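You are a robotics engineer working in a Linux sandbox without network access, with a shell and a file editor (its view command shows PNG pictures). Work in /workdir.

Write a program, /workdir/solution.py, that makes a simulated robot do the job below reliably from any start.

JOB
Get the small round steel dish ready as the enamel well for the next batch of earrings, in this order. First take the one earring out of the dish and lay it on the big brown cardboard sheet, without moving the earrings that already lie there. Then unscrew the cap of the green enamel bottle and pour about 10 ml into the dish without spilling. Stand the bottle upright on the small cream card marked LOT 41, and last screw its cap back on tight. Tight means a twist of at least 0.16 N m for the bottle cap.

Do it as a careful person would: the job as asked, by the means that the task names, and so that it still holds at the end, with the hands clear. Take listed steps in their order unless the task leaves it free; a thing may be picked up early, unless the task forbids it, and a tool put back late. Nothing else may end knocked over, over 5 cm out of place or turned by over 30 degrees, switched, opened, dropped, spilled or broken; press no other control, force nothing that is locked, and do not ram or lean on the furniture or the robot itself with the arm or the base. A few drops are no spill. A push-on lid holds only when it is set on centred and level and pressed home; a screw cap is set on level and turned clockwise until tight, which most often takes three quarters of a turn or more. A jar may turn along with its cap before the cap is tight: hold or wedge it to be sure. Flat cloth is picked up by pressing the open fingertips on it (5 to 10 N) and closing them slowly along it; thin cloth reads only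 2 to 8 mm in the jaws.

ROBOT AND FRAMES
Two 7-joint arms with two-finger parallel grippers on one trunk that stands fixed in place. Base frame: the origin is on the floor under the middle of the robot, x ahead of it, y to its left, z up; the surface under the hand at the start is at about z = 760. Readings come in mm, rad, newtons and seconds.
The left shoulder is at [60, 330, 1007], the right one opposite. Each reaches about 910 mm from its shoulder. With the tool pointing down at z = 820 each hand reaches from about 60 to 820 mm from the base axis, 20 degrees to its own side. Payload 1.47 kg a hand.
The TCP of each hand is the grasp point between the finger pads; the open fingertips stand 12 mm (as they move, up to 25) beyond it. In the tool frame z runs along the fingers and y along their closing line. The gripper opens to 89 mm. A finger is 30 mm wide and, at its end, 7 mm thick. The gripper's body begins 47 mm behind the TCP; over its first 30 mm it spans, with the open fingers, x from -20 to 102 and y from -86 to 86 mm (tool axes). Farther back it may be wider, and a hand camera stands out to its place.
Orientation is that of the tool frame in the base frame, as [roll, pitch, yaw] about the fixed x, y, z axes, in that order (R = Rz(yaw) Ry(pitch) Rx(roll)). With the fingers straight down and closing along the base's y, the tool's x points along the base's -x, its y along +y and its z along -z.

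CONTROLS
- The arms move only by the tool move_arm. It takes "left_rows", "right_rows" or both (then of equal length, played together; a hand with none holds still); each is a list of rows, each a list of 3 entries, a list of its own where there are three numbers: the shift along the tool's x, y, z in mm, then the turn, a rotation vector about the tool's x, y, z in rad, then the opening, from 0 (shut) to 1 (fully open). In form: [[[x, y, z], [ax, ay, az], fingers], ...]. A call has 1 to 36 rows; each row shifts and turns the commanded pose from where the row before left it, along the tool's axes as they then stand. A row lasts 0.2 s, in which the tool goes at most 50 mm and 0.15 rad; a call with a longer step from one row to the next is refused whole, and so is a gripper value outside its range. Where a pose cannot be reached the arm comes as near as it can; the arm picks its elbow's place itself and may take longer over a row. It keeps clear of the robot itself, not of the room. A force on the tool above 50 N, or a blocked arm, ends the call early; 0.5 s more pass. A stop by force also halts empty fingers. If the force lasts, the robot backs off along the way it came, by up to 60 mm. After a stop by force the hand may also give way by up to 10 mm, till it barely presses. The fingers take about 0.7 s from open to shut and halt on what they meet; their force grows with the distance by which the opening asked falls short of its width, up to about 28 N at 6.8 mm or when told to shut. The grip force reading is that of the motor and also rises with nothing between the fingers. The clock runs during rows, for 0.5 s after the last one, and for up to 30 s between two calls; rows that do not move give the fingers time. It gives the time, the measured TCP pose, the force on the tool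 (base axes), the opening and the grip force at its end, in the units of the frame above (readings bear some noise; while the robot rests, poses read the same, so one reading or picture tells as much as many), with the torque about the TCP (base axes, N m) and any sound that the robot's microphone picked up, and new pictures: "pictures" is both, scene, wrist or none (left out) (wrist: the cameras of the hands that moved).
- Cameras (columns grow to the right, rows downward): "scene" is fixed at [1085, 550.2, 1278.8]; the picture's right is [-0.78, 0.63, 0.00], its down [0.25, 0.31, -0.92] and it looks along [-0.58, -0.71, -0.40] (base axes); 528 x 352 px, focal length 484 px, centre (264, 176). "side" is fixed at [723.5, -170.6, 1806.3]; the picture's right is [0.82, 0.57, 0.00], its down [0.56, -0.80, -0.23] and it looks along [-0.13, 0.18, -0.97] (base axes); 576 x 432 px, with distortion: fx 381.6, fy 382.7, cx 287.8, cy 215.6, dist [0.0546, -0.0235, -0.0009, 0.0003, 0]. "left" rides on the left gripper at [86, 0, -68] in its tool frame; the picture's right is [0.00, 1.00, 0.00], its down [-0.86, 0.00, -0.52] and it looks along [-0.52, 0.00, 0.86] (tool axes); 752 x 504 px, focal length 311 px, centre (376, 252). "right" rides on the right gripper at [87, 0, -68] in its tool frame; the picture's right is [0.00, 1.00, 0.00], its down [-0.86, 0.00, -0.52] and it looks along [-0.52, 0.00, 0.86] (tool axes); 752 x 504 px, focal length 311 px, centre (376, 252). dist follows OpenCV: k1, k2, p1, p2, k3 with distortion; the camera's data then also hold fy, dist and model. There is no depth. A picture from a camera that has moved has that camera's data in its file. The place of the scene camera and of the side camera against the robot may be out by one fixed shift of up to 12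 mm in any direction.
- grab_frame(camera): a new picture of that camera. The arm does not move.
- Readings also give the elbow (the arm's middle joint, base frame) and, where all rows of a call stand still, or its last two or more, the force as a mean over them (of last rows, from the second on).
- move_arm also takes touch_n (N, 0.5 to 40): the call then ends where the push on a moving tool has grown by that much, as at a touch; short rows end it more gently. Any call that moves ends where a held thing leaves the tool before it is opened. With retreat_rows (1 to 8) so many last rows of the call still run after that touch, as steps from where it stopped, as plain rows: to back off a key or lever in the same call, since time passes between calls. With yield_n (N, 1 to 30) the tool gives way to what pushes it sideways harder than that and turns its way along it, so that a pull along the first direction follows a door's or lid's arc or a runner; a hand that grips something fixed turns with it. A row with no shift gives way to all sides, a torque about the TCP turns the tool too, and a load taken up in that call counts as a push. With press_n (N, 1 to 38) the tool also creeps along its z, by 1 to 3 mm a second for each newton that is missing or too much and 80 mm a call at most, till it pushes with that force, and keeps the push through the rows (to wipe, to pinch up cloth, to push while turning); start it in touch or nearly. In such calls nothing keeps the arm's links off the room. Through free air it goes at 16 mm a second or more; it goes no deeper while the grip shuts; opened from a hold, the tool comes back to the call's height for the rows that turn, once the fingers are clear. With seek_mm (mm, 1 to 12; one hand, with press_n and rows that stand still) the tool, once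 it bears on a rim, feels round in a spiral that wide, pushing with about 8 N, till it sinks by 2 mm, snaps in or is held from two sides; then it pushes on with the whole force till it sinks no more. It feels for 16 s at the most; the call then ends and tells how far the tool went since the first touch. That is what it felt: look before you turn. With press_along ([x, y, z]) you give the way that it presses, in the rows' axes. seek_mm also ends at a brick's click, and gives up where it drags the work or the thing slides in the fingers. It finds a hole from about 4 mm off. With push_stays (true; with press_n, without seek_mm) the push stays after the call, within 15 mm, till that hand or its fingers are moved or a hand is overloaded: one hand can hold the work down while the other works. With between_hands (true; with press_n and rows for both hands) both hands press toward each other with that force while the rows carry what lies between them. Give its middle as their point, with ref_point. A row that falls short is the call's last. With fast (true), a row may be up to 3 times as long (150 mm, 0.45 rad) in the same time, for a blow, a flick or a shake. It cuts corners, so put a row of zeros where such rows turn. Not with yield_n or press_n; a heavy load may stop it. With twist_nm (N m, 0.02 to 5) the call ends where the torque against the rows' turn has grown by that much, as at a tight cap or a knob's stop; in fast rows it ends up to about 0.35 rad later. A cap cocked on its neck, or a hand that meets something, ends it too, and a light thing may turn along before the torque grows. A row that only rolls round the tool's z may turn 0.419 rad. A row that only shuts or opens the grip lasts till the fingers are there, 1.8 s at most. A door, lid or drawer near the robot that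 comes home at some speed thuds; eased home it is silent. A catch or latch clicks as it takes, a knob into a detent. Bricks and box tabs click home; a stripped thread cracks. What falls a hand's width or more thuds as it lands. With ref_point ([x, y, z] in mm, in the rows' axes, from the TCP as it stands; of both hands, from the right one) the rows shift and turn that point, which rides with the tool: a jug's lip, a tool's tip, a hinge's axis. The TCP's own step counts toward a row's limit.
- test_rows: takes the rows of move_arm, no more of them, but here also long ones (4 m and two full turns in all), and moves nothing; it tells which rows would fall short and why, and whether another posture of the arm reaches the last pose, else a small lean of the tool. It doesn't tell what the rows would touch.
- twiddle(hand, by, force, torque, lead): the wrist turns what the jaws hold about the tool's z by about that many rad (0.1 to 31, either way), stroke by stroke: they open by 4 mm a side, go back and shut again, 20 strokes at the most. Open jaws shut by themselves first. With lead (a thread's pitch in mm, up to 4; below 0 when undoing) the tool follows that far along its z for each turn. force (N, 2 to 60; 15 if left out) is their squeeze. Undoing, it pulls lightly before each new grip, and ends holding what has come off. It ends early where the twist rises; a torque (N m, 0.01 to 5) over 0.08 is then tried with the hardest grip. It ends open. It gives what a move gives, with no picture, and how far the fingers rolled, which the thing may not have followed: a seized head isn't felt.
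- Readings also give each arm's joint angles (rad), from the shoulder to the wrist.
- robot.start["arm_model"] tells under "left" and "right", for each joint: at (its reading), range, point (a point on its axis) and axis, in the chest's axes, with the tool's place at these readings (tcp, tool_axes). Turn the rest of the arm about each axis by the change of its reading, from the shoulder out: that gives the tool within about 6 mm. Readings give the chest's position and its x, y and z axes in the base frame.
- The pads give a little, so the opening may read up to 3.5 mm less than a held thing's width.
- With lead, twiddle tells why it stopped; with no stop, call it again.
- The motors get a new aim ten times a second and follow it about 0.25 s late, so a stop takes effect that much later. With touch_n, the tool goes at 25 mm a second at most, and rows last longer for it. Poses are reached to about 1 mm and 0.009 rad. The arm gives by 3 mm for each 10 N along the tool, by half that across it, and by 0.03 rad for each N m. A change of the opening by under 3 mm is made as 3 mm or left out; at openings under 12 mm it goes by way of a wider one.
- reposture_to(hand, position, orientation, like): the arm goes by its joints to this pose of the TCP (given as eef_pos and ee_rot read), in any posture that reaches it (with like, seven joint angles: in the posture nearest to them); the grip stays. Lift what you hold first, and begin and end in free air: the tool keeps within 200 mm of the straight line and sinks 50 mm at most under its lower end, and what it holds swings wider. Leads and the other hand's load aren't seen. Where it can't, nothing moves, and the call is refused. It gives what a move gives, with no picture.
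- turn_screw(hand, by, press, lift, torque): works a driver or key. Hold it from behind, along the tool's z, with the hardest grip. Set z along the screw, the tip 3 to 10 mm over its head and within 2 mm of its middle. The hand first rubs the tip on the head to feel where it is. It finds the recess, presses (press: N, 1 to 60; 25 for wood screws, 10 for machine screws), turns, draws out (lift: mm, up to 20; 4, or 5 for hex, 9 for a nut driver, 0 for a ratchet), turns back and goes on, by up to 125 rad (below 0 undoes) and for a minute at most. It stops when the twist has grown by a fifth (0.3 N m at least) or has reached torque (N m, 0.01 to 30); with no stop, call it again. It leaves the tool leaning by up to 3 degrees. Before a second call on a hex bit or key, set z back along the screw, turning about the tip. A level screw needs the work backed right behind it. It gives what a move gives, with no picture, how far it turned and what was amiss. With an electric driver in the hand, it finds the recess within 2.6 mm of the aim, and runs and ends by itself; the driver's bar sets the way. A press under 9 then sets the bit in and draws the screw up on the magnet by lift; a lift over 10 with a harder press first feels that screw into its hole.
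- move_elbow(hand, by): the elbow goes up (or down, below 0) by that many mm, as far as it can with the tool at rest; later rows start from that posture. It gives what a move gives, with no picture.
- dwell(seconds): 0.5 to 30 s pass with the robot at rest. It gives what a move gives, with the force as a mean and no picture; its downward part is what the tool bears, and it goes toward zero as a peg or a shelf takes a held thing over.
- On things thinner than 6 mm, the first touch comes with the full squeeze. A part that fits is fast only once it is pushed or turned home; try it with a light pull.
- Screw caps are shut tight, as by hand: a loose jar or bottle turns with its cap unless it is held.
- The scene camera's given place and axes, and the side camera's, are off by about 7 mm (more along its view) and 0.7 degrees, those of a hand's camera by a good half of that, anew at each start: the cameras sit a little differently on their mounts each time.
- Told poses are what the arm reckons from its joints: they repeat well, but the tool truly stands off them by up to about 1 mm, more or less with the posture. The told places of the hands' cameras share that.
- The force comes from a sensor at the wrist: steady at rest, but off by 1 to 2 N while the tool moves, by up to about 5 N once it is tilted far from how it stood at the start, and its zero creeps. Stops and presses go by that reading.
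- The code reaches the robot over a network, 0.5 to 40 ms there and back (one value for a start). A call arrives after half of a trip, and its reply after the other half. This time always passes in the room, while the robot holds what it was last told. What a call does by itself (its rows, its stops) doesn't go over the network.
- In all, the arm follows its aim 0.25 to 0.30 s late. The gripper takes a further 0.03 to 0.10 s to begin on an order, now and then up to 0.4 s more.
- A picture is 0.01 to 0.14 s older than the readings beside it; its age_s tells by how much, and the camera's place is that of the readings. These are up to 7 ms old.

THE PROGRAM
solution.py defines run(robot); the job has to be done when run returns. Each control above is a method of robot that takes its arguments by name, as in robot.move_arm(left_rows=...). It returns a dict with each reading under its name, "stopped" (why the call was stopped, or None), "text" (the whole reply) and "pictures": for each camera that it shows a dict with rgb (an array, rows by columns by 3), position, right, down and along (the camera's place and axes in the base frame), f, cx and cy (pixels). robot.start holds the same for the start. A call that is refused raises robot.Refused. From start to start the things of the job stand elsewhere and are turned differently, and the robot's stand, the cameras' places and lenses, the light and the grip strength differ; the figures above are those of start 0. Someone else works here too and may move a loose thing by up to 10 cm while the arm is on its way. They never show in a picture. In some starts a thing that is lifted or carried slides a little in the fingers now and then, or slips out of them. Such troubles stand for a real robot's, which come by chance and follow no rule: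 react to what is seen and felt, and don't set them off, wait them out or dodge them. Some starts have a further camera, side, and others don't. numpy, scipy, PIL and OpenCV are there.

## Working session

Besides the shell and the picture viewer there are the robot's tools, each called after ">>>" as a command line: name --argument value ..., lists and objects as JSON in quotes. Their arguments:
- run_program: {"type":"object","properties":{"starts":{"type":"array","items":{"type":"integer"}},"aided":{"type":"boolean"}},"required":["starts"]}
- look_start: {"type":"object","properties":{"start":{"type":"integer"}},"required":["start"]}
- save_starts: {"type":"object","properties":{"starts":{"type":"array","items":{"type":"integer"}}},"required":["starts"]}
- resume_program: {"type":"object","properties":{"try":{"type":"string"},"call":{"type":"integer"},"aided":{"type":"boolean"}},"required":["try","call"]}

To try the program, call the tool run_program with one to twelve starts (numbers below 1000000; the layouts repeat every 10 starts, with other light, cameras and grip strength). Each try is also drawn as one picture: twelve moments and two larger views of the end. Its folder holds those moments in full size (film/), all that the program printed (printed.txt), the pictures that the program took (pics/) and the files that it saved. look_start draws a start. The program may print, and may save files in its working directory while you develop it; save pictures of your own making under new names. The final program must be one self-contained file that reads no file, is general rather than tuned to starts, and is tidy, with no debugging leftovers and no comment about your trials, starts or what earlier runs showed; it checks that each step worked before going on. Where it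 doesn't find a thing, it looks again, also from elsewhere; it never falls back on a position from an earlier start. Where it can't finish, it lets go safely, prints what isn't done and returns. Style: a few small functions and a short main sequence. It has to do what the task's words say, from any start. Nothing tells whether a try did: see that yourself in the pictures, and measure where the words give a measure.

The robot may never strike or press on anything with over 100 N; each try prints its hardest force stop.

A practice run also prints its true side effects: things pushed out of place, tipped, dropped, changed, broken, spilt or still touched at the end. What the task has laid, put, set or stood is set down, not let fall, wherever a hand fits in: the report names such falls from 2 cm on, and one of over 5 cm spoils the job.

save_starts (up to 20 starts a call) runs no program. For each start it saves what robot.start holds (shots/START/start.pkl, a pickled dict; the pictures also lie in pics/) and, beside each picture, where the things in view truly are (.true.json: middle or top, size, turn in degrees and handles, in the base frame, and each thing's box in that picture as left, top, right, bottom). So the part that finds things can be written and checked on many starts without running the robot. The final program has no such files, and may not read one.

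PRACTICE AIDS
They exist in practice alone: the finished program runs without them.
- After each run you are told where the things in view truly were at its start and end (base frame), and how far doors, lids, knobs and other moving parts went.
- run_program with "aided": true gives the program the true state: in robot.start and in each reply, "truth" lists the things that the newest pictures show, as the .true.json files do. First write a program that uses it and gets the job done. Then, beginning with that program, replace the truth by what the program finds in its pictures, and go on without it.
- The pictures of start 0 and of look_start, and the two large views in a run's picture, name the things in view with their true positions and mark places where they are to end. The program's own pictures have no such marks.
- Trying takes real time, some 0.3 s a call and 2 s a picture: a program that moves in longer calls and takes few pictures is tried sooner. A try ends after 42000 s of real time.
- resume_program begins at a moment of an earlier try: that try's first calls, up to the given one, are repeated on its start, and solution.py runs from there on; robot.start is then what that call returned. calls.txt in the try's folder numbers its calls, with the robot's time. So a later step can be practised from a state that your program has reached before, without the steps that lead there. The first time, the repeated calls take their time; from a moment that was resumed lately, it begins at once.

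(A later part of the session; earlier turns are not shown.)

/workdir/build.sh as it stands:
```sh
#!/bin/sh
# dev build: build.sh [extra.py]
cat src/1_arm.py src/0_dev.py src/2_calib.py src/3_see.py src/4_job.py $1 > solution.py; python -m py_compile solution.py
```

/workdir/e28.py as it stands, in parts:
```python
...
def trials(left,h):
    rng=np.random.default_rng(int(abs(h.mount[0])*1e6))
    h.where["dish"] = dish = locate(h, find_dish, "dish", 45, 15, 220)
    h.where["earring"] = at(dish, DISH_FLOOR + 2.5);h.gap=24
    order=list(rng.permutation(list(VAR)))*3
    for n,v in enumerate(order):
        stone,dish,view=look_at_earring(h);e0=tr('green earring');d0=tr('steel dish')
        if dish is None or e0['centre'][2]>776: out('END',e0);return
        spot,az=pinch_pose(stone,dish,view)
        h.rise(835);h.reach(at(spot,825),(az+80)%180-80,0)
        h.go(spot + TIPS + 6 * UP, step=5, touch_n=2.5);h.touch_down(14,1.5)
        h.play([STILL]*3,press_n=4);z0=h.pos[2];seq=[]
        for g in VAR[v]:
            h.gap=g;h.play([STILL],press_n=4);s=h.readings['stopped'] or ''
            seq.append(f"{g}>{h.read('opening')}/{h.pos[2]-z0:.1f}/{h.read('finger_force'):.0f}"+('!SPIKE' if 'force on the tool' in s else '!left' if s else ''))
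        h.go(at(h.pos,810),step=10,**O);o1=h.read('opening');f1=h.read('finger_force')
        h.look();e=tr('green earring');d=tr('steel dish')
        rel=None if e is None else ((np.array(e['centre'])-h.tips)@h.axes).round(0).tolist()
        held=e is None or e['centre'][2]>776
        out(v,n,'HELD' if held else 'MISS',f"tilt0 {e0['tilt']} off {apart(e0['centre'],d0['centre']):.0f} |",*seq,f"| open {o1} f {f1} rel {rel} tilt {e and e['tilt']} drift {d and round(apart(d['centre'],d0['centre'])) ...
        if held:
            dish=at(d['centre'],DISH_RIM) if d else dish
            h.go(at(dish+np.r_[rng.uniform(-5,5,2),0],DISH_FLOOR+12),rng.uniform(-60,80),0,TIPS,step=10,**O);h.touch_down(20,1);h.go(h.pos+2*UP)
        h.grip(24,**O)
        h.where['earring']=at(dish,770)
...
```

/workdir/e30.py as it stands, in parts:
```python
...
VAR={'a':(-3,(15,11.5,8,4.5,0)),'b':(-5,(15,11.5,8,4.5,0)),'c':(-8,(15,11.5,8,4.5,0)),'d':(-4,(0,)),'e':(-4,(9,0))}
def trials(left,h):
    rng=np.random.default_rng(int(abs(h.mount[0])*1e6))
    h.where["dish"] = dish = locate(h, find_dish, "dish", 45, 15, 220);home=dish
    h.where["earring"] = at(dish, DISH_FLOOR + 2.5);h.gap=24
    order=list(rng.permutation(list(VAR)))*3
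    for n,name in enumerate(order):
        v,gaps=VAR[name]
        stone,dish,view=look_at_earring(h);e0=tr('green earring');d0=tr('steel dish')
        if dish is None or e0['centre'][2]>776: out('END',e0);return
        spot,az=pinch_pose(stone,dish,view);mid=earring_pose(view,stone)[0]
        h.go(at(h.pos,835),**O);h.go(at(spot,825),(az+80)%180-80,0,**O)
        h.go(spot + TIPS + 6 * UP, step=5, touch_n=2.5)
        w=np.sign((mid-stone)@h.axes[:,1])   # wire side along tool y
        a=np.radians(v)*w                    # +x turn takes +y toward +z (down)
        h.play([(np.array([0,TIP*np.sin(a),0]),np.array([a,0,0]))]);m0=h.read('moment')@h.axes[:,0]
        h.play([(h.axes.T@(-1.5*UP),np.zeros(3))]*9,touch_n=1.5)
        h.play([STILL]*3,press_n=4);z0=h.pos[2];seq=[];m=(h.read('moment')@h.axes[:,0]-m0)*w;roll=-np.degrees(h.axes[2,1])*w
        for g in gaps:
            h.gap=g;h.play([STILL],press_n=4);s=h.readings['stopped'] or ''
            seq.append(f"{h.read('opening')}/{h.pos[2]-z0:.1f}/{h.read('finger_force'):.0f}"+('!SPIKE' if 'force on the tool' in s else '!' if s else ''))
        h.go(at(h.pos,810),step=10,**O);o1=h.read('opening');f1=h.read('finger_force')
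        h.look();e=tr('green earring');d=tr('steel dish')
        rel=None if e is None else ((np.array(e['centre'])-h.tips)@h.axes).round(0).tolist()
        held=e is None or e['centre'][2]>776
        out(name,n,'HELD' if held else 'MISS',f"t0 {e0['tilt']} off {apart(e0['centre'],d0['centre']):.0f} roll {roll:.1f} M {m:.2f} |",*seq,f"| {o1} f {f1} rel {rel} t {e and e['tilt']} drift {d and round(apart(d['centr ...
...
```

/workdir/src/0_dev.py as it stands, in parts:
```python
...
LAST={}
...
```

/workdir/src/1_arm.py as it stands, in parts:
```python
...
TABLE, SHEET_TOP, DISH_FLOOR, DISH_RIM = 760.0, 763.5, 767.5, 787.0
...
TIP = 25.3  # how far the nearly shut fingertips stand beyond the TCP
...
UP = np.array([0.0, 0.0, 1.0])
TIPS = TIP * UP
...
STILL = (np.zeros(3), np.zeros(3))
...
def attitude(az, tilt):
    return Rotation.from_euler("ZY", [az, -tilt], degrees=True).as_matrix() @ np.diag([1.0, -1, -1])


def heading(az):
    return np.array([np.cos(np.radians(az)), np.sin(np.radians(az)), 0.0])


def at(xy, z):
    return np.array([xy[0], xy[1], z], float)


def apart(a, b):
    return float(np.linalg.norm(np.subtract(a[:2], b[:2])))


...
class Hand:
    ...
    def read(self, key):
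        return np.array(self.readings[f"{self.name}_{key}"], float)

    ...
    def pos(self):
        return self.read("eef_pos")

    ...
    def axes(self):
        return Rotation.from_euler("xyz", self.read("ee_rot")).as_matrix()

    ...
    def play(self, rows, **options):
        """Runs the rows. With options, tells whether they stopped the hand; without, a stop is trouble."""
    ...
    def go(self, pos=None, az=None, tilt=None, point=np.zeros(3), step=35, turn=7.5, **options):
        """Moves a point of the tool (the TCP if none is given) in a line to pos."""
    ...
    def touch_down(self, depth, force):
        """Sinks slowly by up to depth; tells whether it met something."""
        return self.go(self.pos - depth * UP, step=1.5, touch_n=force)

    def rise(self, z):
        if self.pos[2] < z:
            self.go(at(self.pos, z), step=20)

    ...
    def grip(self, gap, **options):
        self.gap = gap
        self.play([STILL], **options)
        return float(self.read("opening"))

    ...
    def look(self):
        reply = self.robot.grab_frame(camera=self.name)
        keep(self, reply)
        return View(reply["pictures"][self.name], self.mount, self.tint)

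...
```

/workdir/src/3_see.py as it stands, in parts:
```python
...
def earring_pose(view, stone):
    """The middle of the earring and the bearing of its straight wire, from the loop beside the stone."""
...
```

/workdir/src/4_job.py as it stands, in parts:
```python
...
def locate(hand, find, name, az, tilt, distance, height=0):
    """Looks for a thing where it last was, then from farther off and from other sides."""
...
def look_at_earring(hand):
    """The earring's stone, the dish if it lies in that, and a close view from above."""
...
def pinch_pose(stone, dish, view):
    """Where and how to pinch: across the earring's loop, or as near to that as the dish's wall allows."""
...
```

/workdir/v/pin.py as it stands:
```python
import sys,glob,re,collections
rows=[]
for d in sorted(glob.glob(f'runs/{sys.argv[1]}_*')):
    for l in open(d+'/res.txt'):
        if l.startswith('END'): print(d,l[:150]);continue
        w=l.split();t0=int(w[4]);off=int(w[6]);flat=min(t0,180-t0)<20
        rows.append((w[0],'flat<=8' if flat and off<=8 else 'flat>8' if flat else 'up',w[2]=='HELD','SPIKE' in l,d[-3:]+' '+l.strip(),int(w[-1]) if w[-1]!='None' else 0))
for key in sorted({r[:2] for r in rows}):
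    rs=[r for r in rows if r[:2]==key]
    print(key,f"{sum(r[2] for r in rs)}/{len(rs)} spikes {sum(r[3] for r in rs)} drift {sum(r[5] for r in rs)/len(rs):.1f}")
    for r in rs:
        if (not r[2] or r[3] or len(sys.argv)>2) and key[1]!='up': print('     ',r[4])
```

```bash
cd /workdir; python v/pin.py 051 all | grep -A17 "('c', 'flat<=8')"
python - <<'EOF'
s=open('e30.py').read()
import re
s=re.sub(r"VAR=\{.*\}","VAR={'p':(0,(17,11)),'q':(14,(17,11)),'r':(0,(11,)),'s':(-14,(17,11)),'t':(0,(17,12,8,4,0))}",s)
s=s.replace("spot,az=pinch_pose(stone,dish,view);mid=earring_pose(view,stone)[0]","mid,az=earring_pose(view,stone);flip=np.sign((stone-mid)@heading(az));spot=at(dish+(mid-dish)*10/max(apart(mid,dish),10),DISH_FLOOR);az=az+flip*(v-90)")
a=s.index("        w=np.sign");b=s.index("        h.play([STILL]*3,press_n=4)")
s=s[:a]+"        h.touch_down(14,1.5)\n"+s[b:]
s=s.replace(";m=(h.read('moment')@h.axes[:,0]-m0)*w;roll=-np.degrees(h.axes[2,1])*w",";m=roll=0")
s=s.replace("order=list(rng.permutation(list(VAR)))*3","order=list(rng.permutation(list(VAR)))*2")
open('e31.py','w').write(s)
EOF
cat e31.py; ./build.sh e31.py
```

```text
('c', 'flat<=8') 15/16 spikes 0 drift 4.3
      110 c 3 MISS t0 14 off 5 roll -7.8 M 0.09 | 14.7/-0.4/0 12.0/-0.8/0 8.5/-1.0/0 3.7/-0.5/26 3.7/-0.5/25 | 0.0 f 6.4 rel [-2.0, -10.0, 13.0] t 166 drift 3
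      111 c 2 HELD t0 14 off 4 roll -8.2 M 0.09 | 14.7/-0.5/0 10.8/-1.0/0 8.0/-1.2/0 4.5/-1.0/26 3.8/-0.9/25 | 3.8 f 26.0 rel [0.0, 6.0, 1.0] t 24 drift 3
      112 c 1 HELD t0 14 off 2 roll -8.0 M 0.07 | 15.2/-0.4/0 11.2/-0.8/0 8.0/-0.8/0 4.0/-0.6/26 4.0/-0.6/26 | 4.0 f 25.4 rel [2.0, 4.0, 0.0] t 23 drift 3
      112 c 11 HELD t0 14 off 2 roll -7.7 M 0.08 | 15.2/-0.5/0 11.2/-0.9/0 8.0/-1.2/0 4.4/-0.7/25 4.4/-0.7/25 | 4.4 f 25.4 rel [-1.0, 3.0, 1.0] t 26 drift 4
      113 c 0 HELD t0 14 off 0 roll -7.7 M 0.12 | 14.9/-0.4/0 11.2/-0.7/0 7.1/-1.0/0 4.3/-0.4/26 4.3/-0.5/26 | 4.3 f 25.2 rel [-0.0, 5.0, -0.0] t 27 drift 5
      113 c 5 HELD t0 14 off 2 roll -7.8 M 0.11 | 14.9/-0.4/0 11.5/-0.8/0 7.8/-0.9/0 3.7/0.1/25 3.7/0.1/25 | 3.1 f 25.0 rel [1.0, 5.0, -1.0] t 11 drift 5
      114 c 1 HELD t0 14 off 2 roll -7.7 M 0.08 | 14.7/-0.6/0 11.7/-0.7/0 7.7/-0.9/0 2.9/1.0/24 2.9/1.0/23 | 2.4 f 23.4 rel [-1.0, 5.0, -1.0] t 3 drift 3
      114 c 6 HELD t0 14 off 4 roll -7.5 M 0.05 | 14.7/-0.3/0 11.7/-0.5/0 7.7/-0.5/0 3.5/0.2/23 3.5/0.2/24 | 3.5 f 23.9 rel [-1.0, 5.0, -0.0] t 12 drift 6
      115 c 1 HELD t0 14 off 2 roll -7.4 M 0.11 | 14.7/-0.5/0 11.9/-0.7/0 8.0/-1.1/1 3.5/-0.4/25 3.5/-0.3/25 | 3.5 f 25.3 rel [-0.0, 5.0, 0.0] t 15 drift 4
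      115 c 6 HELD t0 14 off 4 roll -7.9 M 0.10 | 14.7/-0.6/0 11.5/-0.8/0 7.7/-1.1/0 3.5/-0.1/26 3.5/-0.1/26 | 3.1 f 24.7 rel [-3.0, -5.0, -0.0] t 11 drift 5
      115 c 11 HELD t0 166 off 5 roll -8.1 M 0.07 | 14.7/-0.5/0 11.9/-0.9/0 8.0/-1.2/0 3.8/-0.8/26 3.8/-0.8/26 | 3.5 f 25.1 rel [-1.0, -5.0, 0.0] t 160 drift 6
      116 c 2 HELD t0 14 off 3 roll -8.0 M 0.08 | 14.8/-0.7/0 11.9/-0.9/0 8.1/-1.2/0 4.3/-1.0/26 4.3/-1.0/26 | 4.1 f 25.2 rel [-2.0, 5.0, 1.0] t 25 drift 4
      116 c 7 HELD t0 14 off 2 roll -7.8 M 0.06 | 14.8/-0.6/0 11.9/-0.9/0 8.1/-1.2/0 4.3/-0.5/26 4.3/-0.6/26 | 3.5 f 25.2 rel [-1.0, 7.0, 1.0] t 14 drift 5
      116 c 12 HELD t0 14 off 1 roll -8.1 M 0.05 | 15.1/-0.5/0 10.7/-0.9/0 8.1/-0.8/0 4.3/-0.9/26 4.1/-0.9/26 | 4.1 f 25.7 rel [0.0, 5.0, 1.0] t 24 drift 4
      118 c 8 HELD t0 14 off 6 roll -7.7 M 0.12 | 15.2/-0.4/0 11.3/-0.8/0 8.7/-0.9/0 3.7/-0.3/25 3.7/-0.3/25 | 3.7 f 25.3 rel [-1.0, -5.0, 0.0] t 14 drift 5
      119 c 0 HELD t0 14 off 0 roll -7.6 M 0.06 | 14.9/-0.5/0 11.9/-0.8/0 7.9/-1.3/0 4.3/-0.6/25 4.3/-0.6/25 | 4.0 f 24.7 rel [-1.0, 4.0, 0.0] t 24 drift 4
('c', 'flat>8') 6/10 spikes 0 drift 6.3


def tr(name):
    c=[x for x in LAST['truth'] or [] if x['name']==name];return c[0] if c else None
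def out(*a):
    with open('res.txt','a') as f: print(*a,file=f)
O=dict(twist_nm=5)
VAR={'p':(0,(17,11)),'q':(14,(17,11)),'r':(0,(11,)),'s':(-14,(17,11)),'t':(0,(17,12,8,4,0))}
def trials(left,h):
    rng=np.random.default_rng(int(abs(h.mount[0])*1e6))
    h.where["dish"] = dish = locate(h, find_dish, "dish", 45, 15, 220);home=dish
    h.where["earring"] = at(dish, DISH_FLOOR + 2.5);h.gap=24
    order=list(rng.permutation(list(VAR)))*2
    for n,name in enumerate(order):
        v,gaps=VAR[name]
        stone,dish,view=look_at_earring(h);e0=tr('green earring');d0=tr('steel dish')
        if dish is None or e0['centre'][2]>776: out('END',e0);return
        mid,az=earring_pose(view,stone);flip=np.sign((stone-mid)@heading(az));spot=at(dish+(mid-dish)*10/max(apart(mid,dish),10),DISH_FLOOR);az=az+flip*(v-90)
        h.go(at(h.pos,835),**O);h.go(at(spot,825),(az+80)%180-80,0,**O)
        h.go(spot + TIPS + 6 * UP, step=5, touch_n=2.5)
        h.touch_down(14,1.5)
        h.play([STILL]*3,press_n=4);z0=h.pos[2];seq=[];m=roll=0
        for g in gaps:
            h.gap=g;h.play([STILL],press_n=4);s=h.readings['stopped'] or ''
            seq.append(f"{h.read('opening')}/{h.pos[2]-z0:.1f}/{h.read('finger_force'):.0f}"+('!SPIKE' if 'force on the tool' in s else '!' if s else ''))
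        h.go(at(h.pos,810),step=10,**O);o1=h.read('opening');f1=h.read('finger_force')
        h.look();e=tr('green earring');d=tr('steel dish')
        rel=None if e is None else ((np.array(e['centre'])-h.tips)@h.axes).round(0).tolist()
        held=e is None or e['centre'][2]>776
        out(name,n,'HELD' if held else 'MISS',f"t0 {e0['tilt']} off {apart(e0['centre'],d0['centre']):.0f} roll {roll:.1f} M {m:.2f} |",*seq,f"| {o1} f {f1} rel {rel} t {e and e['tilt']} drift {d and round(apart(d['centre'],d0['centre']))}")
        if held:
            dish=at(d['centre'],DISH_RIM) if d else dish
            naz=rng.uniform(-60,80);shift=np.zeros(3) if rel is None else attitude(naz,0)@(np.array(rel)*[1,1,0])
            h.go(at(dish-shift*0.8,DISH_FLOOR+12),naz,0,TIPS,step=10,**O);h.touch_down(20,1);h.go(h.pos+2*UP)
        h.grip(24,**O);h.go(at(h.pos,836),**O)
        h.where['earring']=at(dish,770)
    h.rise(850)
STEPS=(STEPS[0],('t',trials))
```

>>> run_program --starts '[110,111,113,114,118]' --aided true

```text
start 110: the program ran to its end; ended at 245 s after 210 calls; force stops 0; side effects: none; picture: runs/052_start110/film.png
truly, at the start (base frame, mm): green earring middle [590.0, -61.0, 769.0], turned 90.0 degrees; cardboard sheet middle [758.0, -184.0, 762.0], turned 90.0 degrees; green enamel bottle middle [639.0, 145.0, 806.0], turned -72.0 degrees; steel dish middle [590.0, -60.0, 774.0], turned 90.0 degrees; lot card middle [480.0, 20.0, 760.0], turned 90.0 degrees; bottle cap middle [515.0, 330.0, 852.0], turned 90.0 degrees; bottle cap middle [570.0, 275.0, 852.0], turned 90.0 degrees; black enamel bottle middle [515.0, 330.0, 808.0], turned 90.0 degrees; bottle cap middle [575.0, 385.0, 852.0], turned 90.0 degrees; bottle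 cap middle [510.0, 450.0, 864.0], turned -90.0 degrees; yellow enamel bottle middle [570.0, 275.0, 808.0], turned 90.0 degrees; bottle cap middle [639.0, 145.0, 848.0], turned -72.0 degrees; white enamel bottle middle [575.0, 385.0, 808.0], turned 90.0 degrees; hardener bottle middle [510.0, 450.0, 814.0], turned -90.0 degrees; spray button middle [685.0, 86.0, 861.0], slid to -0.0 (shut 0.0, open 5.0); thinner spray bottle middle [685.0, 86.0, 805.0], turned 30.0 degrees
truly, at the end (base frame, mm): green earring middle [608.0, -50.0, 774.0], turned -109.0 degrees; cardboard sheet middle [758.0, -184.0, 762.0], turned 90.0 degrees; green enamel bottle middle [639.0, 145.0, 806.0], turned -72.0 degrees; steel dish middle [617.0, -51.0, 774.0], turned 88.0 degrees; lot card middle [480.0, 20.0, 760.0], turned 90.0 degrees; red earring middle [713.0, -25.0, 772.0], turned -55.0 degrees; red earring middle [712.0, -34.0, 768.0], turned -22.0 degrees; red earring middle [715.0, -26.0, 769.0], turned -87.0 degrees; red earring middle [713.0, -35.0, 762.0], turned -101.0 degrees; red earring middle [712.0, -23.0, 762.0], turned 94.0 degrees; red earring middle [717.0, -12.0, 765.0], turned 136.0 degrees; red earring middle [716.0, -27.0, 764.0], turned -7.0 degrees; red earring middle [726.0, -39.0, 771.0], turned 82.0 degrees; red earring middle [722.0, -35.0, 766.0], turned -50.0 degrees; red earring middle [726.0, -18.0, 770.0], turned -125.0 degrees; red earring middle [726.0, -34.0, 769.0], turned 25.0 degrees
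truly, parts that move: spray button slides from 0 (shut) to 5 (open) mm: -0 at the start, -0 to -0 on the way, -0 at the end
Done.

start 111: the program ran to its end; ended at 240 s after 214 calls; force stops 0; side effects: none; picture: runs/052_start111/film.png
truly, at the start (base frame, mm): green earring middle [640.0, -60.0, 769.0], turned 90.0 degrees; cardboard sheet middle [808.0, -183.0, 762.0], turned 90.0 degrees; green enamel bottle middle [718.0, 210.0, 806.0], turned 7.0 degrees; steel dish middle [640.0, -60.0, 774.0], turned 90.0 degrees; lot card middle [532.0, 69.0, 760.0], turned -114.0 degrees; bottle cap middle [565.0, 330.0, 852.0], turned 90.0 degrees; bottle cap middle [620.0, 275.0, 852.0], turned 90.0 degrees; black enamel bottle middle [565.0, 330.0, 808.0], turned 90.0 degrees; bottle cap middle [560.0, 450.0, 864.0], turned -90.0 degrees; yellow enamel bottle middle [620.0, 275.0, 808.0], turned 90.0 degrees; bottle cap middle [625.0, 385.0, 852.0], turned 90.0 degrees; hardener bottle middle [560.0, 450.0, 814.0], turned -90.0 degrees; white enamel bottle middle [625.0, 385.0, 808.0], turned 90.0 degrees; bottle cap middle [718.0, 210.0, 848.0], turned 7.0 degrees; spray button middle [735.0, 87.0, 861.0], slid to -0.0 (shut 0.0, open 5.0); wooden stirrer middle [565.0, 547.0, 828.0], turned 90.0 degrees
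truly, at the end (base frame, mm): green earring middle [650.0, -35.0, 774.0], turned -116.0 degrees; cardboard sheet middle [808.0, -183.0, 762.0], turned 90.0 degrees; green enamel bottle middle [718.0, 210.0, 806.0], turned 7.0 degrees; steel dish middle [663.0, -30.0, 774.0], turned 94.0 degrees; lot card middle [532.0, 69.0, 760.0], turned -114.0 degrees; red earring middle [763.0, -24.0, 772.0], turned -55.0 degrees; red earring middle [762.0, -33.0, 768.0], turned -22.0 degrees; red earring middle [765.0, -25.0, 769.0], turned -87.0 degrees; red earring middle [762.0, -23.0, 762.0], turned 94.0 degrees; red earring middle [763.0, -34.0, 762.0], turned -101.0 degrees; spray button middle [735.0, 87.0, 861.0], slid to -0.0 (shut 0.0, open 5.0); red earring middle [767.0, -12.0, 765.0], turned 136.0 degrees; red earring middle [766.0, -26.0, 764.0], turned -7.0 degrees; red earring middle [776.0, -17.0, 770.0], turned -125.0 degrees; red earring middle [776.0, -38.0, 771.0], turned 82.0 degrees; red earring middle [772.0, -35.0, 766.0], turned -49.0 degrees
truly, parts that move: spray button slides from 0 (shut) to 5 (open) mm: -0 at the start, -0 to -0 on the way, -0 at the end
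Done.

start 113: the program ran to its end; ended at 243 s after 210 calls; force stops 0; side effects: none; picture: runs/052_start113/film.png
truly, at the start (base frame, mm): green earring middle [640.0, -110.0, 769.0], turned 90.0 degrees; cardboard sheet middle [808.0, -233.0, 762.0], turned 90.0 degrees; green enamel bottle middle [875.0, 190.0, 806.0], turned -125.0 degrees; steel dish middle [640.0, -110.0, 774.0], turned 90.0 degrees; lot card middle [530.0, -30.0, 760.0], turned 90.0 degrees; bottle cap middle [565.0, 280.0, 852.0], turned 90.0 degrees; bottle cap middle [620.0, 225.0, 852.0], turned 90.0 degrees; black enamel bottle middle [565.0, 280.0, 808.0], turned 90.0 degrees; bottle cap middle [560.0, 400.0, 864.0], turned -90.0 degrees; yellow enamel bottle middle [620.0, 225.0, 808.0], turned 90.0 degrees; bottle cap middle [625.0, 335.0, 852.0], turned 90.0 degrees; white enamel bottle middle [625.0, 335.0, 808.0], turned 90.0 degrees; hardener bottle middle [560.0, 400.0, 814.0], turned -90.0 degrees; spray button middle [735.0, 37.0, 861.0], slid to -0.0 (shut 0.0, open 5.0); wooden stirrer middle [565.0, 497.0, 828.0], turned 90.0 degrees; mixing cup middle [735.0, 270.0, 786.0], turned 90.0 degrees
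truly, at the end (base frame, mm): green earring middle [653.0, -122.0, 769.0], turned 128.0 degrees; cardboard sheet middle [808.0, -233.0, 762.0], turned 90.0 degrees; green enamel bottle middle [875.0, 190.0, 806.0], turned -125.0 degrees; steel dish middle [651.0, -113.0, 774.0], turned 91.0 degrees; lot card middle [530.0, -30.0, 760.0], turned 90.0 degrees; red earring middle [763.0, -74.0, 772.0], turned -55.0 degrees; red earring middle [762.0, -83.0, 768.0], turned -22.0 degrees; red earring middle [763.0, -84.0, 762.0], turned -101.0 degrees; red earring middle [765.0, -75.0, 769.0], turned -87.0 degrees; red earring middle [762.0, -73.0, 762.0], turned 94.0 degrees; red earring middle [776.0, -88.0, 771.0], turned 82.0 degrees; red earring middle [766.0, -76.0, 764.0], turned -7.0 degrees; red earring middle [772.0, -85.0, 766.0], turned -49.0 degrees; red earring middle [767.0, -62.0, 765.0], turned 136.0 degrees; red earring middle [776.0, -67.0, 770.0], turned -125.0 degrees; red earring middle [776.0, -84.0, 769.0], turned 25.0 degrees
truly, parts that move: spray button slides from 0 (shut) to 5 (open) mm: -0 at the start, -0 to -0 on the way, -0 at the end
Done.

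start 114: the program ran to its end; ended at 237 s after 207 calls; force stops 0; side effects: none; picture: runs/052_start114/film.png
truly, at the start (base frame, mm): green earring middle [590.0, -111.0, 769.0], turned 90.0 degrees; cardboard sheet middle [758.0, -234.0, 762.0], turned 90.0 degrees; green enamel bottle middle [828.0, 103.0, 806.0], turned -35.0 degrees; steel dish middle [590.0, -110.0, 774.0], turned 90.0 degrees; lot card middle [471.0, 1.0, 760.0], turned 84.0 degrees; bottle cap middle [515.0, 280.0, 852.0], turned 90.0 degrees; bottle cap middle [570.0, 225.0, 852.0], turned 90.0 degrees; black enamel bottle middle [515.0, 280.0, 808.0], turned 90.0 degrees; bottle cap middle [575.0, 335.0, 852.0], turned 90.0 degrees; yellow enamel bottle middle [570.0, 225.0, 808.0], turned 90.0 degrees; bottle cap middle [510.0, 400.0, 864.0], turned -90.0 degrees; white enamel bottle middle [575.0, 335.0, 808.0], turned 90.0 degrees; hardener bottle middle [510.0, 400.0, 814.0], turned -90.0 degrees; spray button middle [685.0, 36.0, 861.0], slid to -0.0 (shut 0.0, open 5.0); mixing cup middle [685.0, 270.0, 786.0], turned 90.0 degrees; wooden stirrer middle [515.0, 497.0, 828.0], turned 90.0 degrees
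truly, at the end (base frame, mm): green earring middle [615.0, -105.0, 774.0], turned -130.0 degrees; cardboard sheet middle [758.0, -234.0, 762.0], turned 90.0 degrees; green enamel bottle middle [828.0, 103.0, 806.0], turned -35.0 degrees; steel dish middle [625.0, -103.0, 774.0], turned 93.0 degrees; lot card middle [471.0, 1.0, 760.0], turned 84.0 degrees; red earring middle [713.0, -75.0, 772.0], turned -55.0 degrees; red earring middle [712.0, -84.0, 768.0], turned -22.0 degrees; red earring middle [715.0, -76.0, 769.0], turned -87.0 degrees; red earring middle [713.0, -85.0, 762.0], turned -101.0 degrees; red earring middle [712.0, -73.0, 762.0], turned 94.0 degrees; red earring middle [716.0, -77.0, 764.0], turned -7.0 degrees; red earring middle [726.0, -89.0, 771.0], turned 82.0 degrees; red earring middle [717.0, -62.0, 765.0], turned 136.0 degrees; red earring middle [722.0, -85.0, 766.0], turned -50.0 degrees; red earring middle [726.0, -68.0, 770.0], turned -125.0 degrees; red earring middle [726.0, -84.0, 769.0], turned 25.0 degrees
truly, parts that move: spray button slides from 0 (shut) to 5 (open) mm: -0 at the start, -0 to -0 on the way, -0 at the end
Done.

start 118: the program ran to its end; ended at 240 s after 207 calls; force stops 0; side effects: none; picture: runs/052_start118/film.png
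truly, at the start (base frame, mm): green earring middle [590.0, -60.0, 769.0], turned 90.0 degrees; cardboard sheet middle [758.0, -183.0, 762.0], turned 90.0 degrees; green enamel bottle middle [587.0, 220.0, 806.0], turned 35.0 degrees; steel dish middle [590.0, -60.0, 774.0], turned 90.0 degrees; lot card middle [480.0, 20.0, 760.0], turned 90.0 degrees; bottle cap middle [515.0, 330.0, 852.0], turned 90.0 degrees; bottle cap middle [570.0, 275.0, 852.0], turned 90.0 degrees; bottle cap middle [587.0, 220.0, 848.0], turned 35.0 degrees; black enamel bottle middle [515.0, 330.0, 808.0], turned 90.0 degrees; bottle cap middle [510.0, 450.0, 864.0], turned -90.0 degrees; bottle cap middle [575.0, 385.0, 852.0], turned 90.0 degrees; yellow enamel bottle middle [570.0, 275.0, 808.0], turned 90.0 degrees; white enamel bottle middle [575.0, 385.0, 808.0], turned 90.0 degrees; hardener bottle middle [510.0, 450.0, 814.0], turned -90.0 degrees; spray button middle [685.0, 87.0, 861.0], slid to -0.0 (shut 0.0, open 5.0); red earring middle [713.0, -24.0, 772.0], turned -55.0 degrees
truly, at the end (base frame, mm): green earring middle [575.0, -64.0, 769.0], turned -21.0 degrees; cardboard sheet middle [758.0, -183.0, 762.0], turned 90.0 degrees; green enamel bottle middle [587.0, 220.0, 806.0], turned 35.0 degrees; steel dish middle [589.0, -60.0, 774.0], turned 93.0 degrees; lot card middle [480.0, 20.0, 760.0], turned 90.0 degrees; red earring middle [713.0, -24.0, 772.0], turned -55.0 degrees; red earring middle [712.0, -33.0, 768.0], turned -22.0 degrees; red earring middle [712.0, -23.0, 762.0], turned 94.0 degrees; red earring middle [726.0, -38.0, 771.0], turned 82.0 degrees; red earring middle [717.0, -12.0, 765.0], turned 136.0 degrees; red earring middle [726.0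, -17.0, 770.0], turned -125.0 degrees; red earring middle [726.0, -34.0, 769.0], turned 25.0 degrees; red earring middle [723.0, -12.0, 770.0], turned 30.0 degrees; red earring middle [728.0, -14.0, 768.0], turned -30.0 degrees; red earring middle [740.0, -32.0, 766.0], turned -63.0 degrees; spray button middle [685.0, 87.0, 861.0], slid to -0.0 (shut 0.0, open 5.0)
truly, parts that move: spray button slides from 0 (shut) to 5 (open) mm: -0 at the start, -0 to -0 on the way, -0 at the end
Done.
```

```bash
cd /workdir; python v/pin.py 052 all
```

```text
('p', 'flat<=8') 1/5 spikes 0 drift 3.0
      113 p 3 MISS t0 14 off 5 roll 0.0 M 0.00 | 17.1/0.2/1 11.2/1.6/0 | 11.2 f 0.1 rel [3.0, -3.0, 12.0] t 14 drift 1
      113 p 8 HELD t0 14 off 3 roll 0.0 M 0.00 | 17.1/0.1/0 9.6/1.3/6 | 8.1 f 0.6 rel [-2.0, 2.0, -1.0] t 30 drift 3
      114 p 0 MISS t0 14 off 1 roll 0.0 M 0.00 | 16.7/0.2/0 10.8/0.0/0 | 10.8 f 0.0 rel [4.0, -9.0, 13.0] t 14 drift 6
      118 p 2 MISS t0 14 off 1 roll 0.0 M 0.00 | 16.8/-0.1/0 10.3/-0.1/0 | 10.3 f 0.1 rel [-5.0, 6.0, 14.0] t 166 drift 1
      118 p 7 MISS t0 166 off 7 roll 0.0 M 0.00 | 15.2/0.1/0 10.8/1.6/0! | 10.8 f 0.0 rel [1.0, 3.0, 16.0] t 166 drift 4
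('p', 'flat>8') 0/1 spikes 0 drift 4.0
      110 p 7 MISS t0 14 off 12 roll 0.0 M 0.00 | 16.8/0.1/0 9.2/-0.1/1 | 10.8 f 0.1 rel [6.0, -1.0, 9.0] t 53 drift 4
('p', 'up') 0/4 spikes 0 drift 5.0
('q', 'flat<=8') 0/2 spikes 0 drift 4.0
      113 q 0 MISS t0 14 off 0 roll 0.0 M 0.00 | 17.1/0.1/0 9.3/1.4/1 | 10.8 f 0.0 rel [0.0, -2.0, 13.0] t 14 drift 5
      114 q 2 MISS t0 14 off 7 roll 0.0 M 0.00 | 18.0/0.2/0 14.7/0.0/16 | 10.8 f 0.0 rel [11.0, -1.0, 4.0] t 90 drift 3
('q', 'flat>8') 1/3 spikes 0 drift 2.7
      113 q 5 MISS t0 14 off 14 roll 0.0 M 0.00 | 17.1/0.2/1 7.1/1.8/4 | 11.5 f 0.0 rel [1.0, 6.0, 12.0] t 14 drift 1
      118 q 3 HELD t0 166 off 9 roll 0.0 M 0.00 | 16.8/0.1/0 15.2/0.1/17 | 15.2 f 16.5 rel [-2.0, -1.0, -3.0] t 167 drift 2
      118 q 8 MISS t0 166 off 10 roll 0.0 M 0.00 | 16.8/-0.4/0 11.3/-0.3/0 | 11.3 f 0.1 rel [-6.0, 4.0, 13.0] t 166 drift 5
('q', 'up') 1/5 spikes 0 drift 7.8
('r', 'flat<=8') 0/2 spikes 0 drift 2.5
      113 r 2 MISS t0 14 off 6 roll 0.0 M 0.00 | 12.4/2.6/0! | 11.2 f 0.0 rel [-3.0, 2.0, 15.0] t 14 drift 4
      118 r 1 MISS t0 14 off 1 roll 0.0 M 0.00 | 10.8/1.5/0! | 10.8 f 0.1 rel [1.0, -2.0, 15.0] t 14 drift 1
('r', 'flat>8') 1/2 spikes 0 drift 5.5
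      113 r 7 HELD t0 14 off 17 roll 0.0 M 0.00 | 9.3/2.1/6 | 7.1 f 1.6 rel [9.0, 2.0, -1.0] t 45 drift 4
      118 r 6 MISS t0 166 off 11 roll 0.0 M 0.00 | 11.3/2.0/0! | 11.3 f 0.2 rel [-3.0, -2.0, 15.0] t 166 drift 7
('r', 'up') 0/6 spikes 0 drift 4.2
('s', 'flat<=8') 0/2 spikes 0 drift 2.5
      113 s 1 MISS t0 14 off 7 roll 0.0 M 0.00 | 16.7/0.1/0 11.2/2.0/1 | 10.8 f 0.0 rel [-2.0, 2.0, 12.0] t 14 drift 1
      118 s 4 MISS t0 166 off 2 roll 0.0 M 0.00 | 17.2/0.1/2 10.8/2.5/0! | 10.8 f 0.1 rel [-1.0, -2.0, 16.0] t 166 drift 4
('s', 'flat>8') 0/2 spikes 0 drift 3.5
      113 s 6 MISS t0 14 off 15 roll 0.0 M 0.00 | 17.1/0.2/1 10.5/2.3/1 | 13.6 f 0.0 rel [11.0, -2.0, 11.0] t 14 drift 4
      118 s 9 MISS t0 166 off 13 roll 0.0 M 0.00 | 17.2/0.2/0 10.8/1.7/0! | 10.8 f 0.0 rel [-7.0, -3.0, 14.0] t 166 drift 3
('s', 'up') 0/6 spikes 0 drift 3.2
('t', 'flat<=8') 4/6 spikes 0 drift 3.5
      110 t 0 HELD t0 14 off 1 roll 0.0 M 0.00 | 16.8/0.0/1 12.0/0.0/0 8.1/-0.2/0 6.9/-0.4/28 6.9/-0.3/27 | 6.9 f 27.3 rel [1.0, -0.0, -7.0] t 75 drift 5
      111 t 0 HELD t0 14 off 0 roll 0.0 M 0.00 | 16.8/0.0/0 11.9/-0.1/0 6.6/-0.3/1 6.6/-0.3/23 6.6/-0.3/23 | 6.6 f 23.3 rel [0.0, 0.0, -6.0] t 75 drift 5
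      113 t 4 HELD t0 14 off 5 roll 0.0 M 0.00 | 18.0/0.2/1 8.7/2.6/3 7.8/3.6/1! 6.8/3.7/19 6.8/3.7/18 | 6.8 f 18.7 rel [1.0, -1.0, -5.0] t 67 drift 2
      113 t 9 MISS t0 14 off 2 roll 0.0 M 0.00 | 17.1/0.0/0 9.3/1.8/5 8.1/2.7/3! 4.0/5.2/0 0.0/5.0/23 | 0.0 f 22.6 rel [-6.0, 7.0, 13.0] t 14 drift 1
      118 t 0 HELD t0 14 off 0 roll 0.0 M 0.00 | 17.2/0.0/0 9.9/2.5/2 7.1/3.0/7 7.1/2.9/25 7.1/2.9/24 | 7.1 f 24.4 rel [1.0, -1.0, 1.0] t 15 drift 3
      118 t 5 MISS t0 166 off 3 roll 0.0 M 0.00 | 17.2/0.1/1 14.7/0.2/17 14.7/0.2/17 14.7/0.2/17 14.7/0.2/17 | 0.0 f 22.4 rel [-0.0, 2.0, 11.0] t 166 drift 5
('t', 'flat>8') 1/1 spikes 0 drift 1.0
      114 t 1 HELD t0 14 off 16 roll 0.0 M 0.00 | 16.7/0.1/0 12.3/0.3/2 8.4/1.0/5 7.9/1.5/19 7.9/1.5/19 | 6.8 f 16.2 rel [-6.0, -1.0, -3.0] t 53 drift 1
('t', 'up') 3/3 spikes 0 drift 8.0
```

```bash
cd /workdir
cat > e32.py <<'EOF'


def tr(name):
    c=[x for x in LAST['truth'] or [] if x['name']==name];return c[0] if c else None
def out(*a):
    with open('res.txt','a') as f: print(*a,file=f)
O=dict(twist_nm=5)
VAR={'c':(-8,0,0),'f':(-8,1,0),'g':(-12,1,0),'h':(0,1,1.0),'i':(0,1,1.7)}
def trials(left,h):
    rng=np.random.default_rng(int(abs(h.mount[0])*1e6))
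    h.where["dish"] = dish = locate(h, find_dish, "dish", 45, 15, 220);home=dish
    h.where["earring"] = at(dish, DISH_FLOOR + 2.5);h.gap=24
    order=list(rng.permutation(list(VAR)))*9;bad=0
    for n in range(20):
        stone,dish,view=look_at_earring(h);e0=tr('green earring');d0=tr('steel dish')
        if dish is None or e0['centre'][2]>776 or bad>4: out('END',e0);return
        spot,az=pinch_pose(stone,dish,view);mid=earring_pose(view,stone)[0]
        name='z' if apart(e0['centre'],d0['centre'])>8.4 or 20<e0['tilt']<160 else order.pop(0)
        v,cs,hov=VAR.get(name,(0,0,0))
        if cs: spot=spot+(stone-mid)@heading(az+90)*heading(az+90)*0.8
        h.go(at(h.pos,835),**O);h.go(at(spot,825),(az+80)%180-80,0,**O)
        h.go(spot + TIPS + 6 * UP, step=5, touch_n=2.5)
        w=np.sign((mid-stone)@h.axes[:,1])   # wire side along tool y
        a=np.radians(v)*w                    # +x turn takes +y toward +z (down)
        if v: h.play([(np.array([0,TIP*np.sin(a/2),0]),np.array([a/2,0,0]))]*2,**O)
        h.play([(h.axes.T@(-1.5*UP),np.zeros(3))]*9,touch_n=1.5)
        h.play([STILL]*3,press_n=4);z0=h.pos[2];seq=[];m=0;roll=-np.degrees(h.axes[2,1])*w
        if hov: h.go(h.pos+hov*UP)
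        for g in (15,11.5,8,4.5,0):
            h.gap=g;h.play([STILL],**(O if hov else dict(press_n=4)));s=h.readings['stopped'] or ''
            seq.append(f"{h.read('opening')}/{h.pos[2]-z0:.1f}/{h.read('finger_force'):.0f}"+('!SPIKE' if 'force on the tool' in s else '!' if s else ''))
        h.go(at(h.pos,826),step=20,**O);o1=h.read('opening');f1=h.read('finger_force')
        if h.holds:
            p=h.pos;h.go(p+[-14,12,0],step=20,**O);h.go(p+[14,-12,0],step=30,**O);h.go(p,step=30,**O)
        h.look();e=tr('green earring');d=tr('steel dish')
        rel=None if e is None else ((np.array(e['centre'])-h.tips)@h.axes).round(0).tolist()
        held=e is None or e['centre'][2]>778;bad=0 if held else bad+1
        out(name,n,'HELD' if held else 'MISS',f"t0 {e0['tilt']} off {apart(e0['centre'],d0['centre']):.0f} roll {roll:.1f} |",*seq,f"| {o1}>{h.read('opening')} f {f1} rel {rel} t {e and e['tilt']} drift {d and round(apart(d['centre'],d0['centre']))}")
        if held:
            dish=at(d['centre'],DISH_RIM) if d else dish
            naz=rng.uniform(-60,80);shift=np.zeros(3) if rel is None else attitude(naz,0)@(np.array(rel)*[1,1,0])
            h.go(at(dish-shift*0.8,DISH_FLOOR+12),naz,0,TIPS,step=10,**O);h.touch_down(20,1);h.go(h.pos+2*UP,**O)
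        h.grip(24,**O)
        if held and e and 45<e['tilt']<135:
            h.go(h.pos+7*UP,**O);h.go(h.pos+10*h.axes[:,1],step=4,**O)
        h.go(at(h.pos,836),**O)
        h.where['earring']=at(dish,770)
    h.rise(850)
STEPS=(STEPS[0],('t',trials))
EOF
./build.sh e32.py
```

```text
(no output)
```

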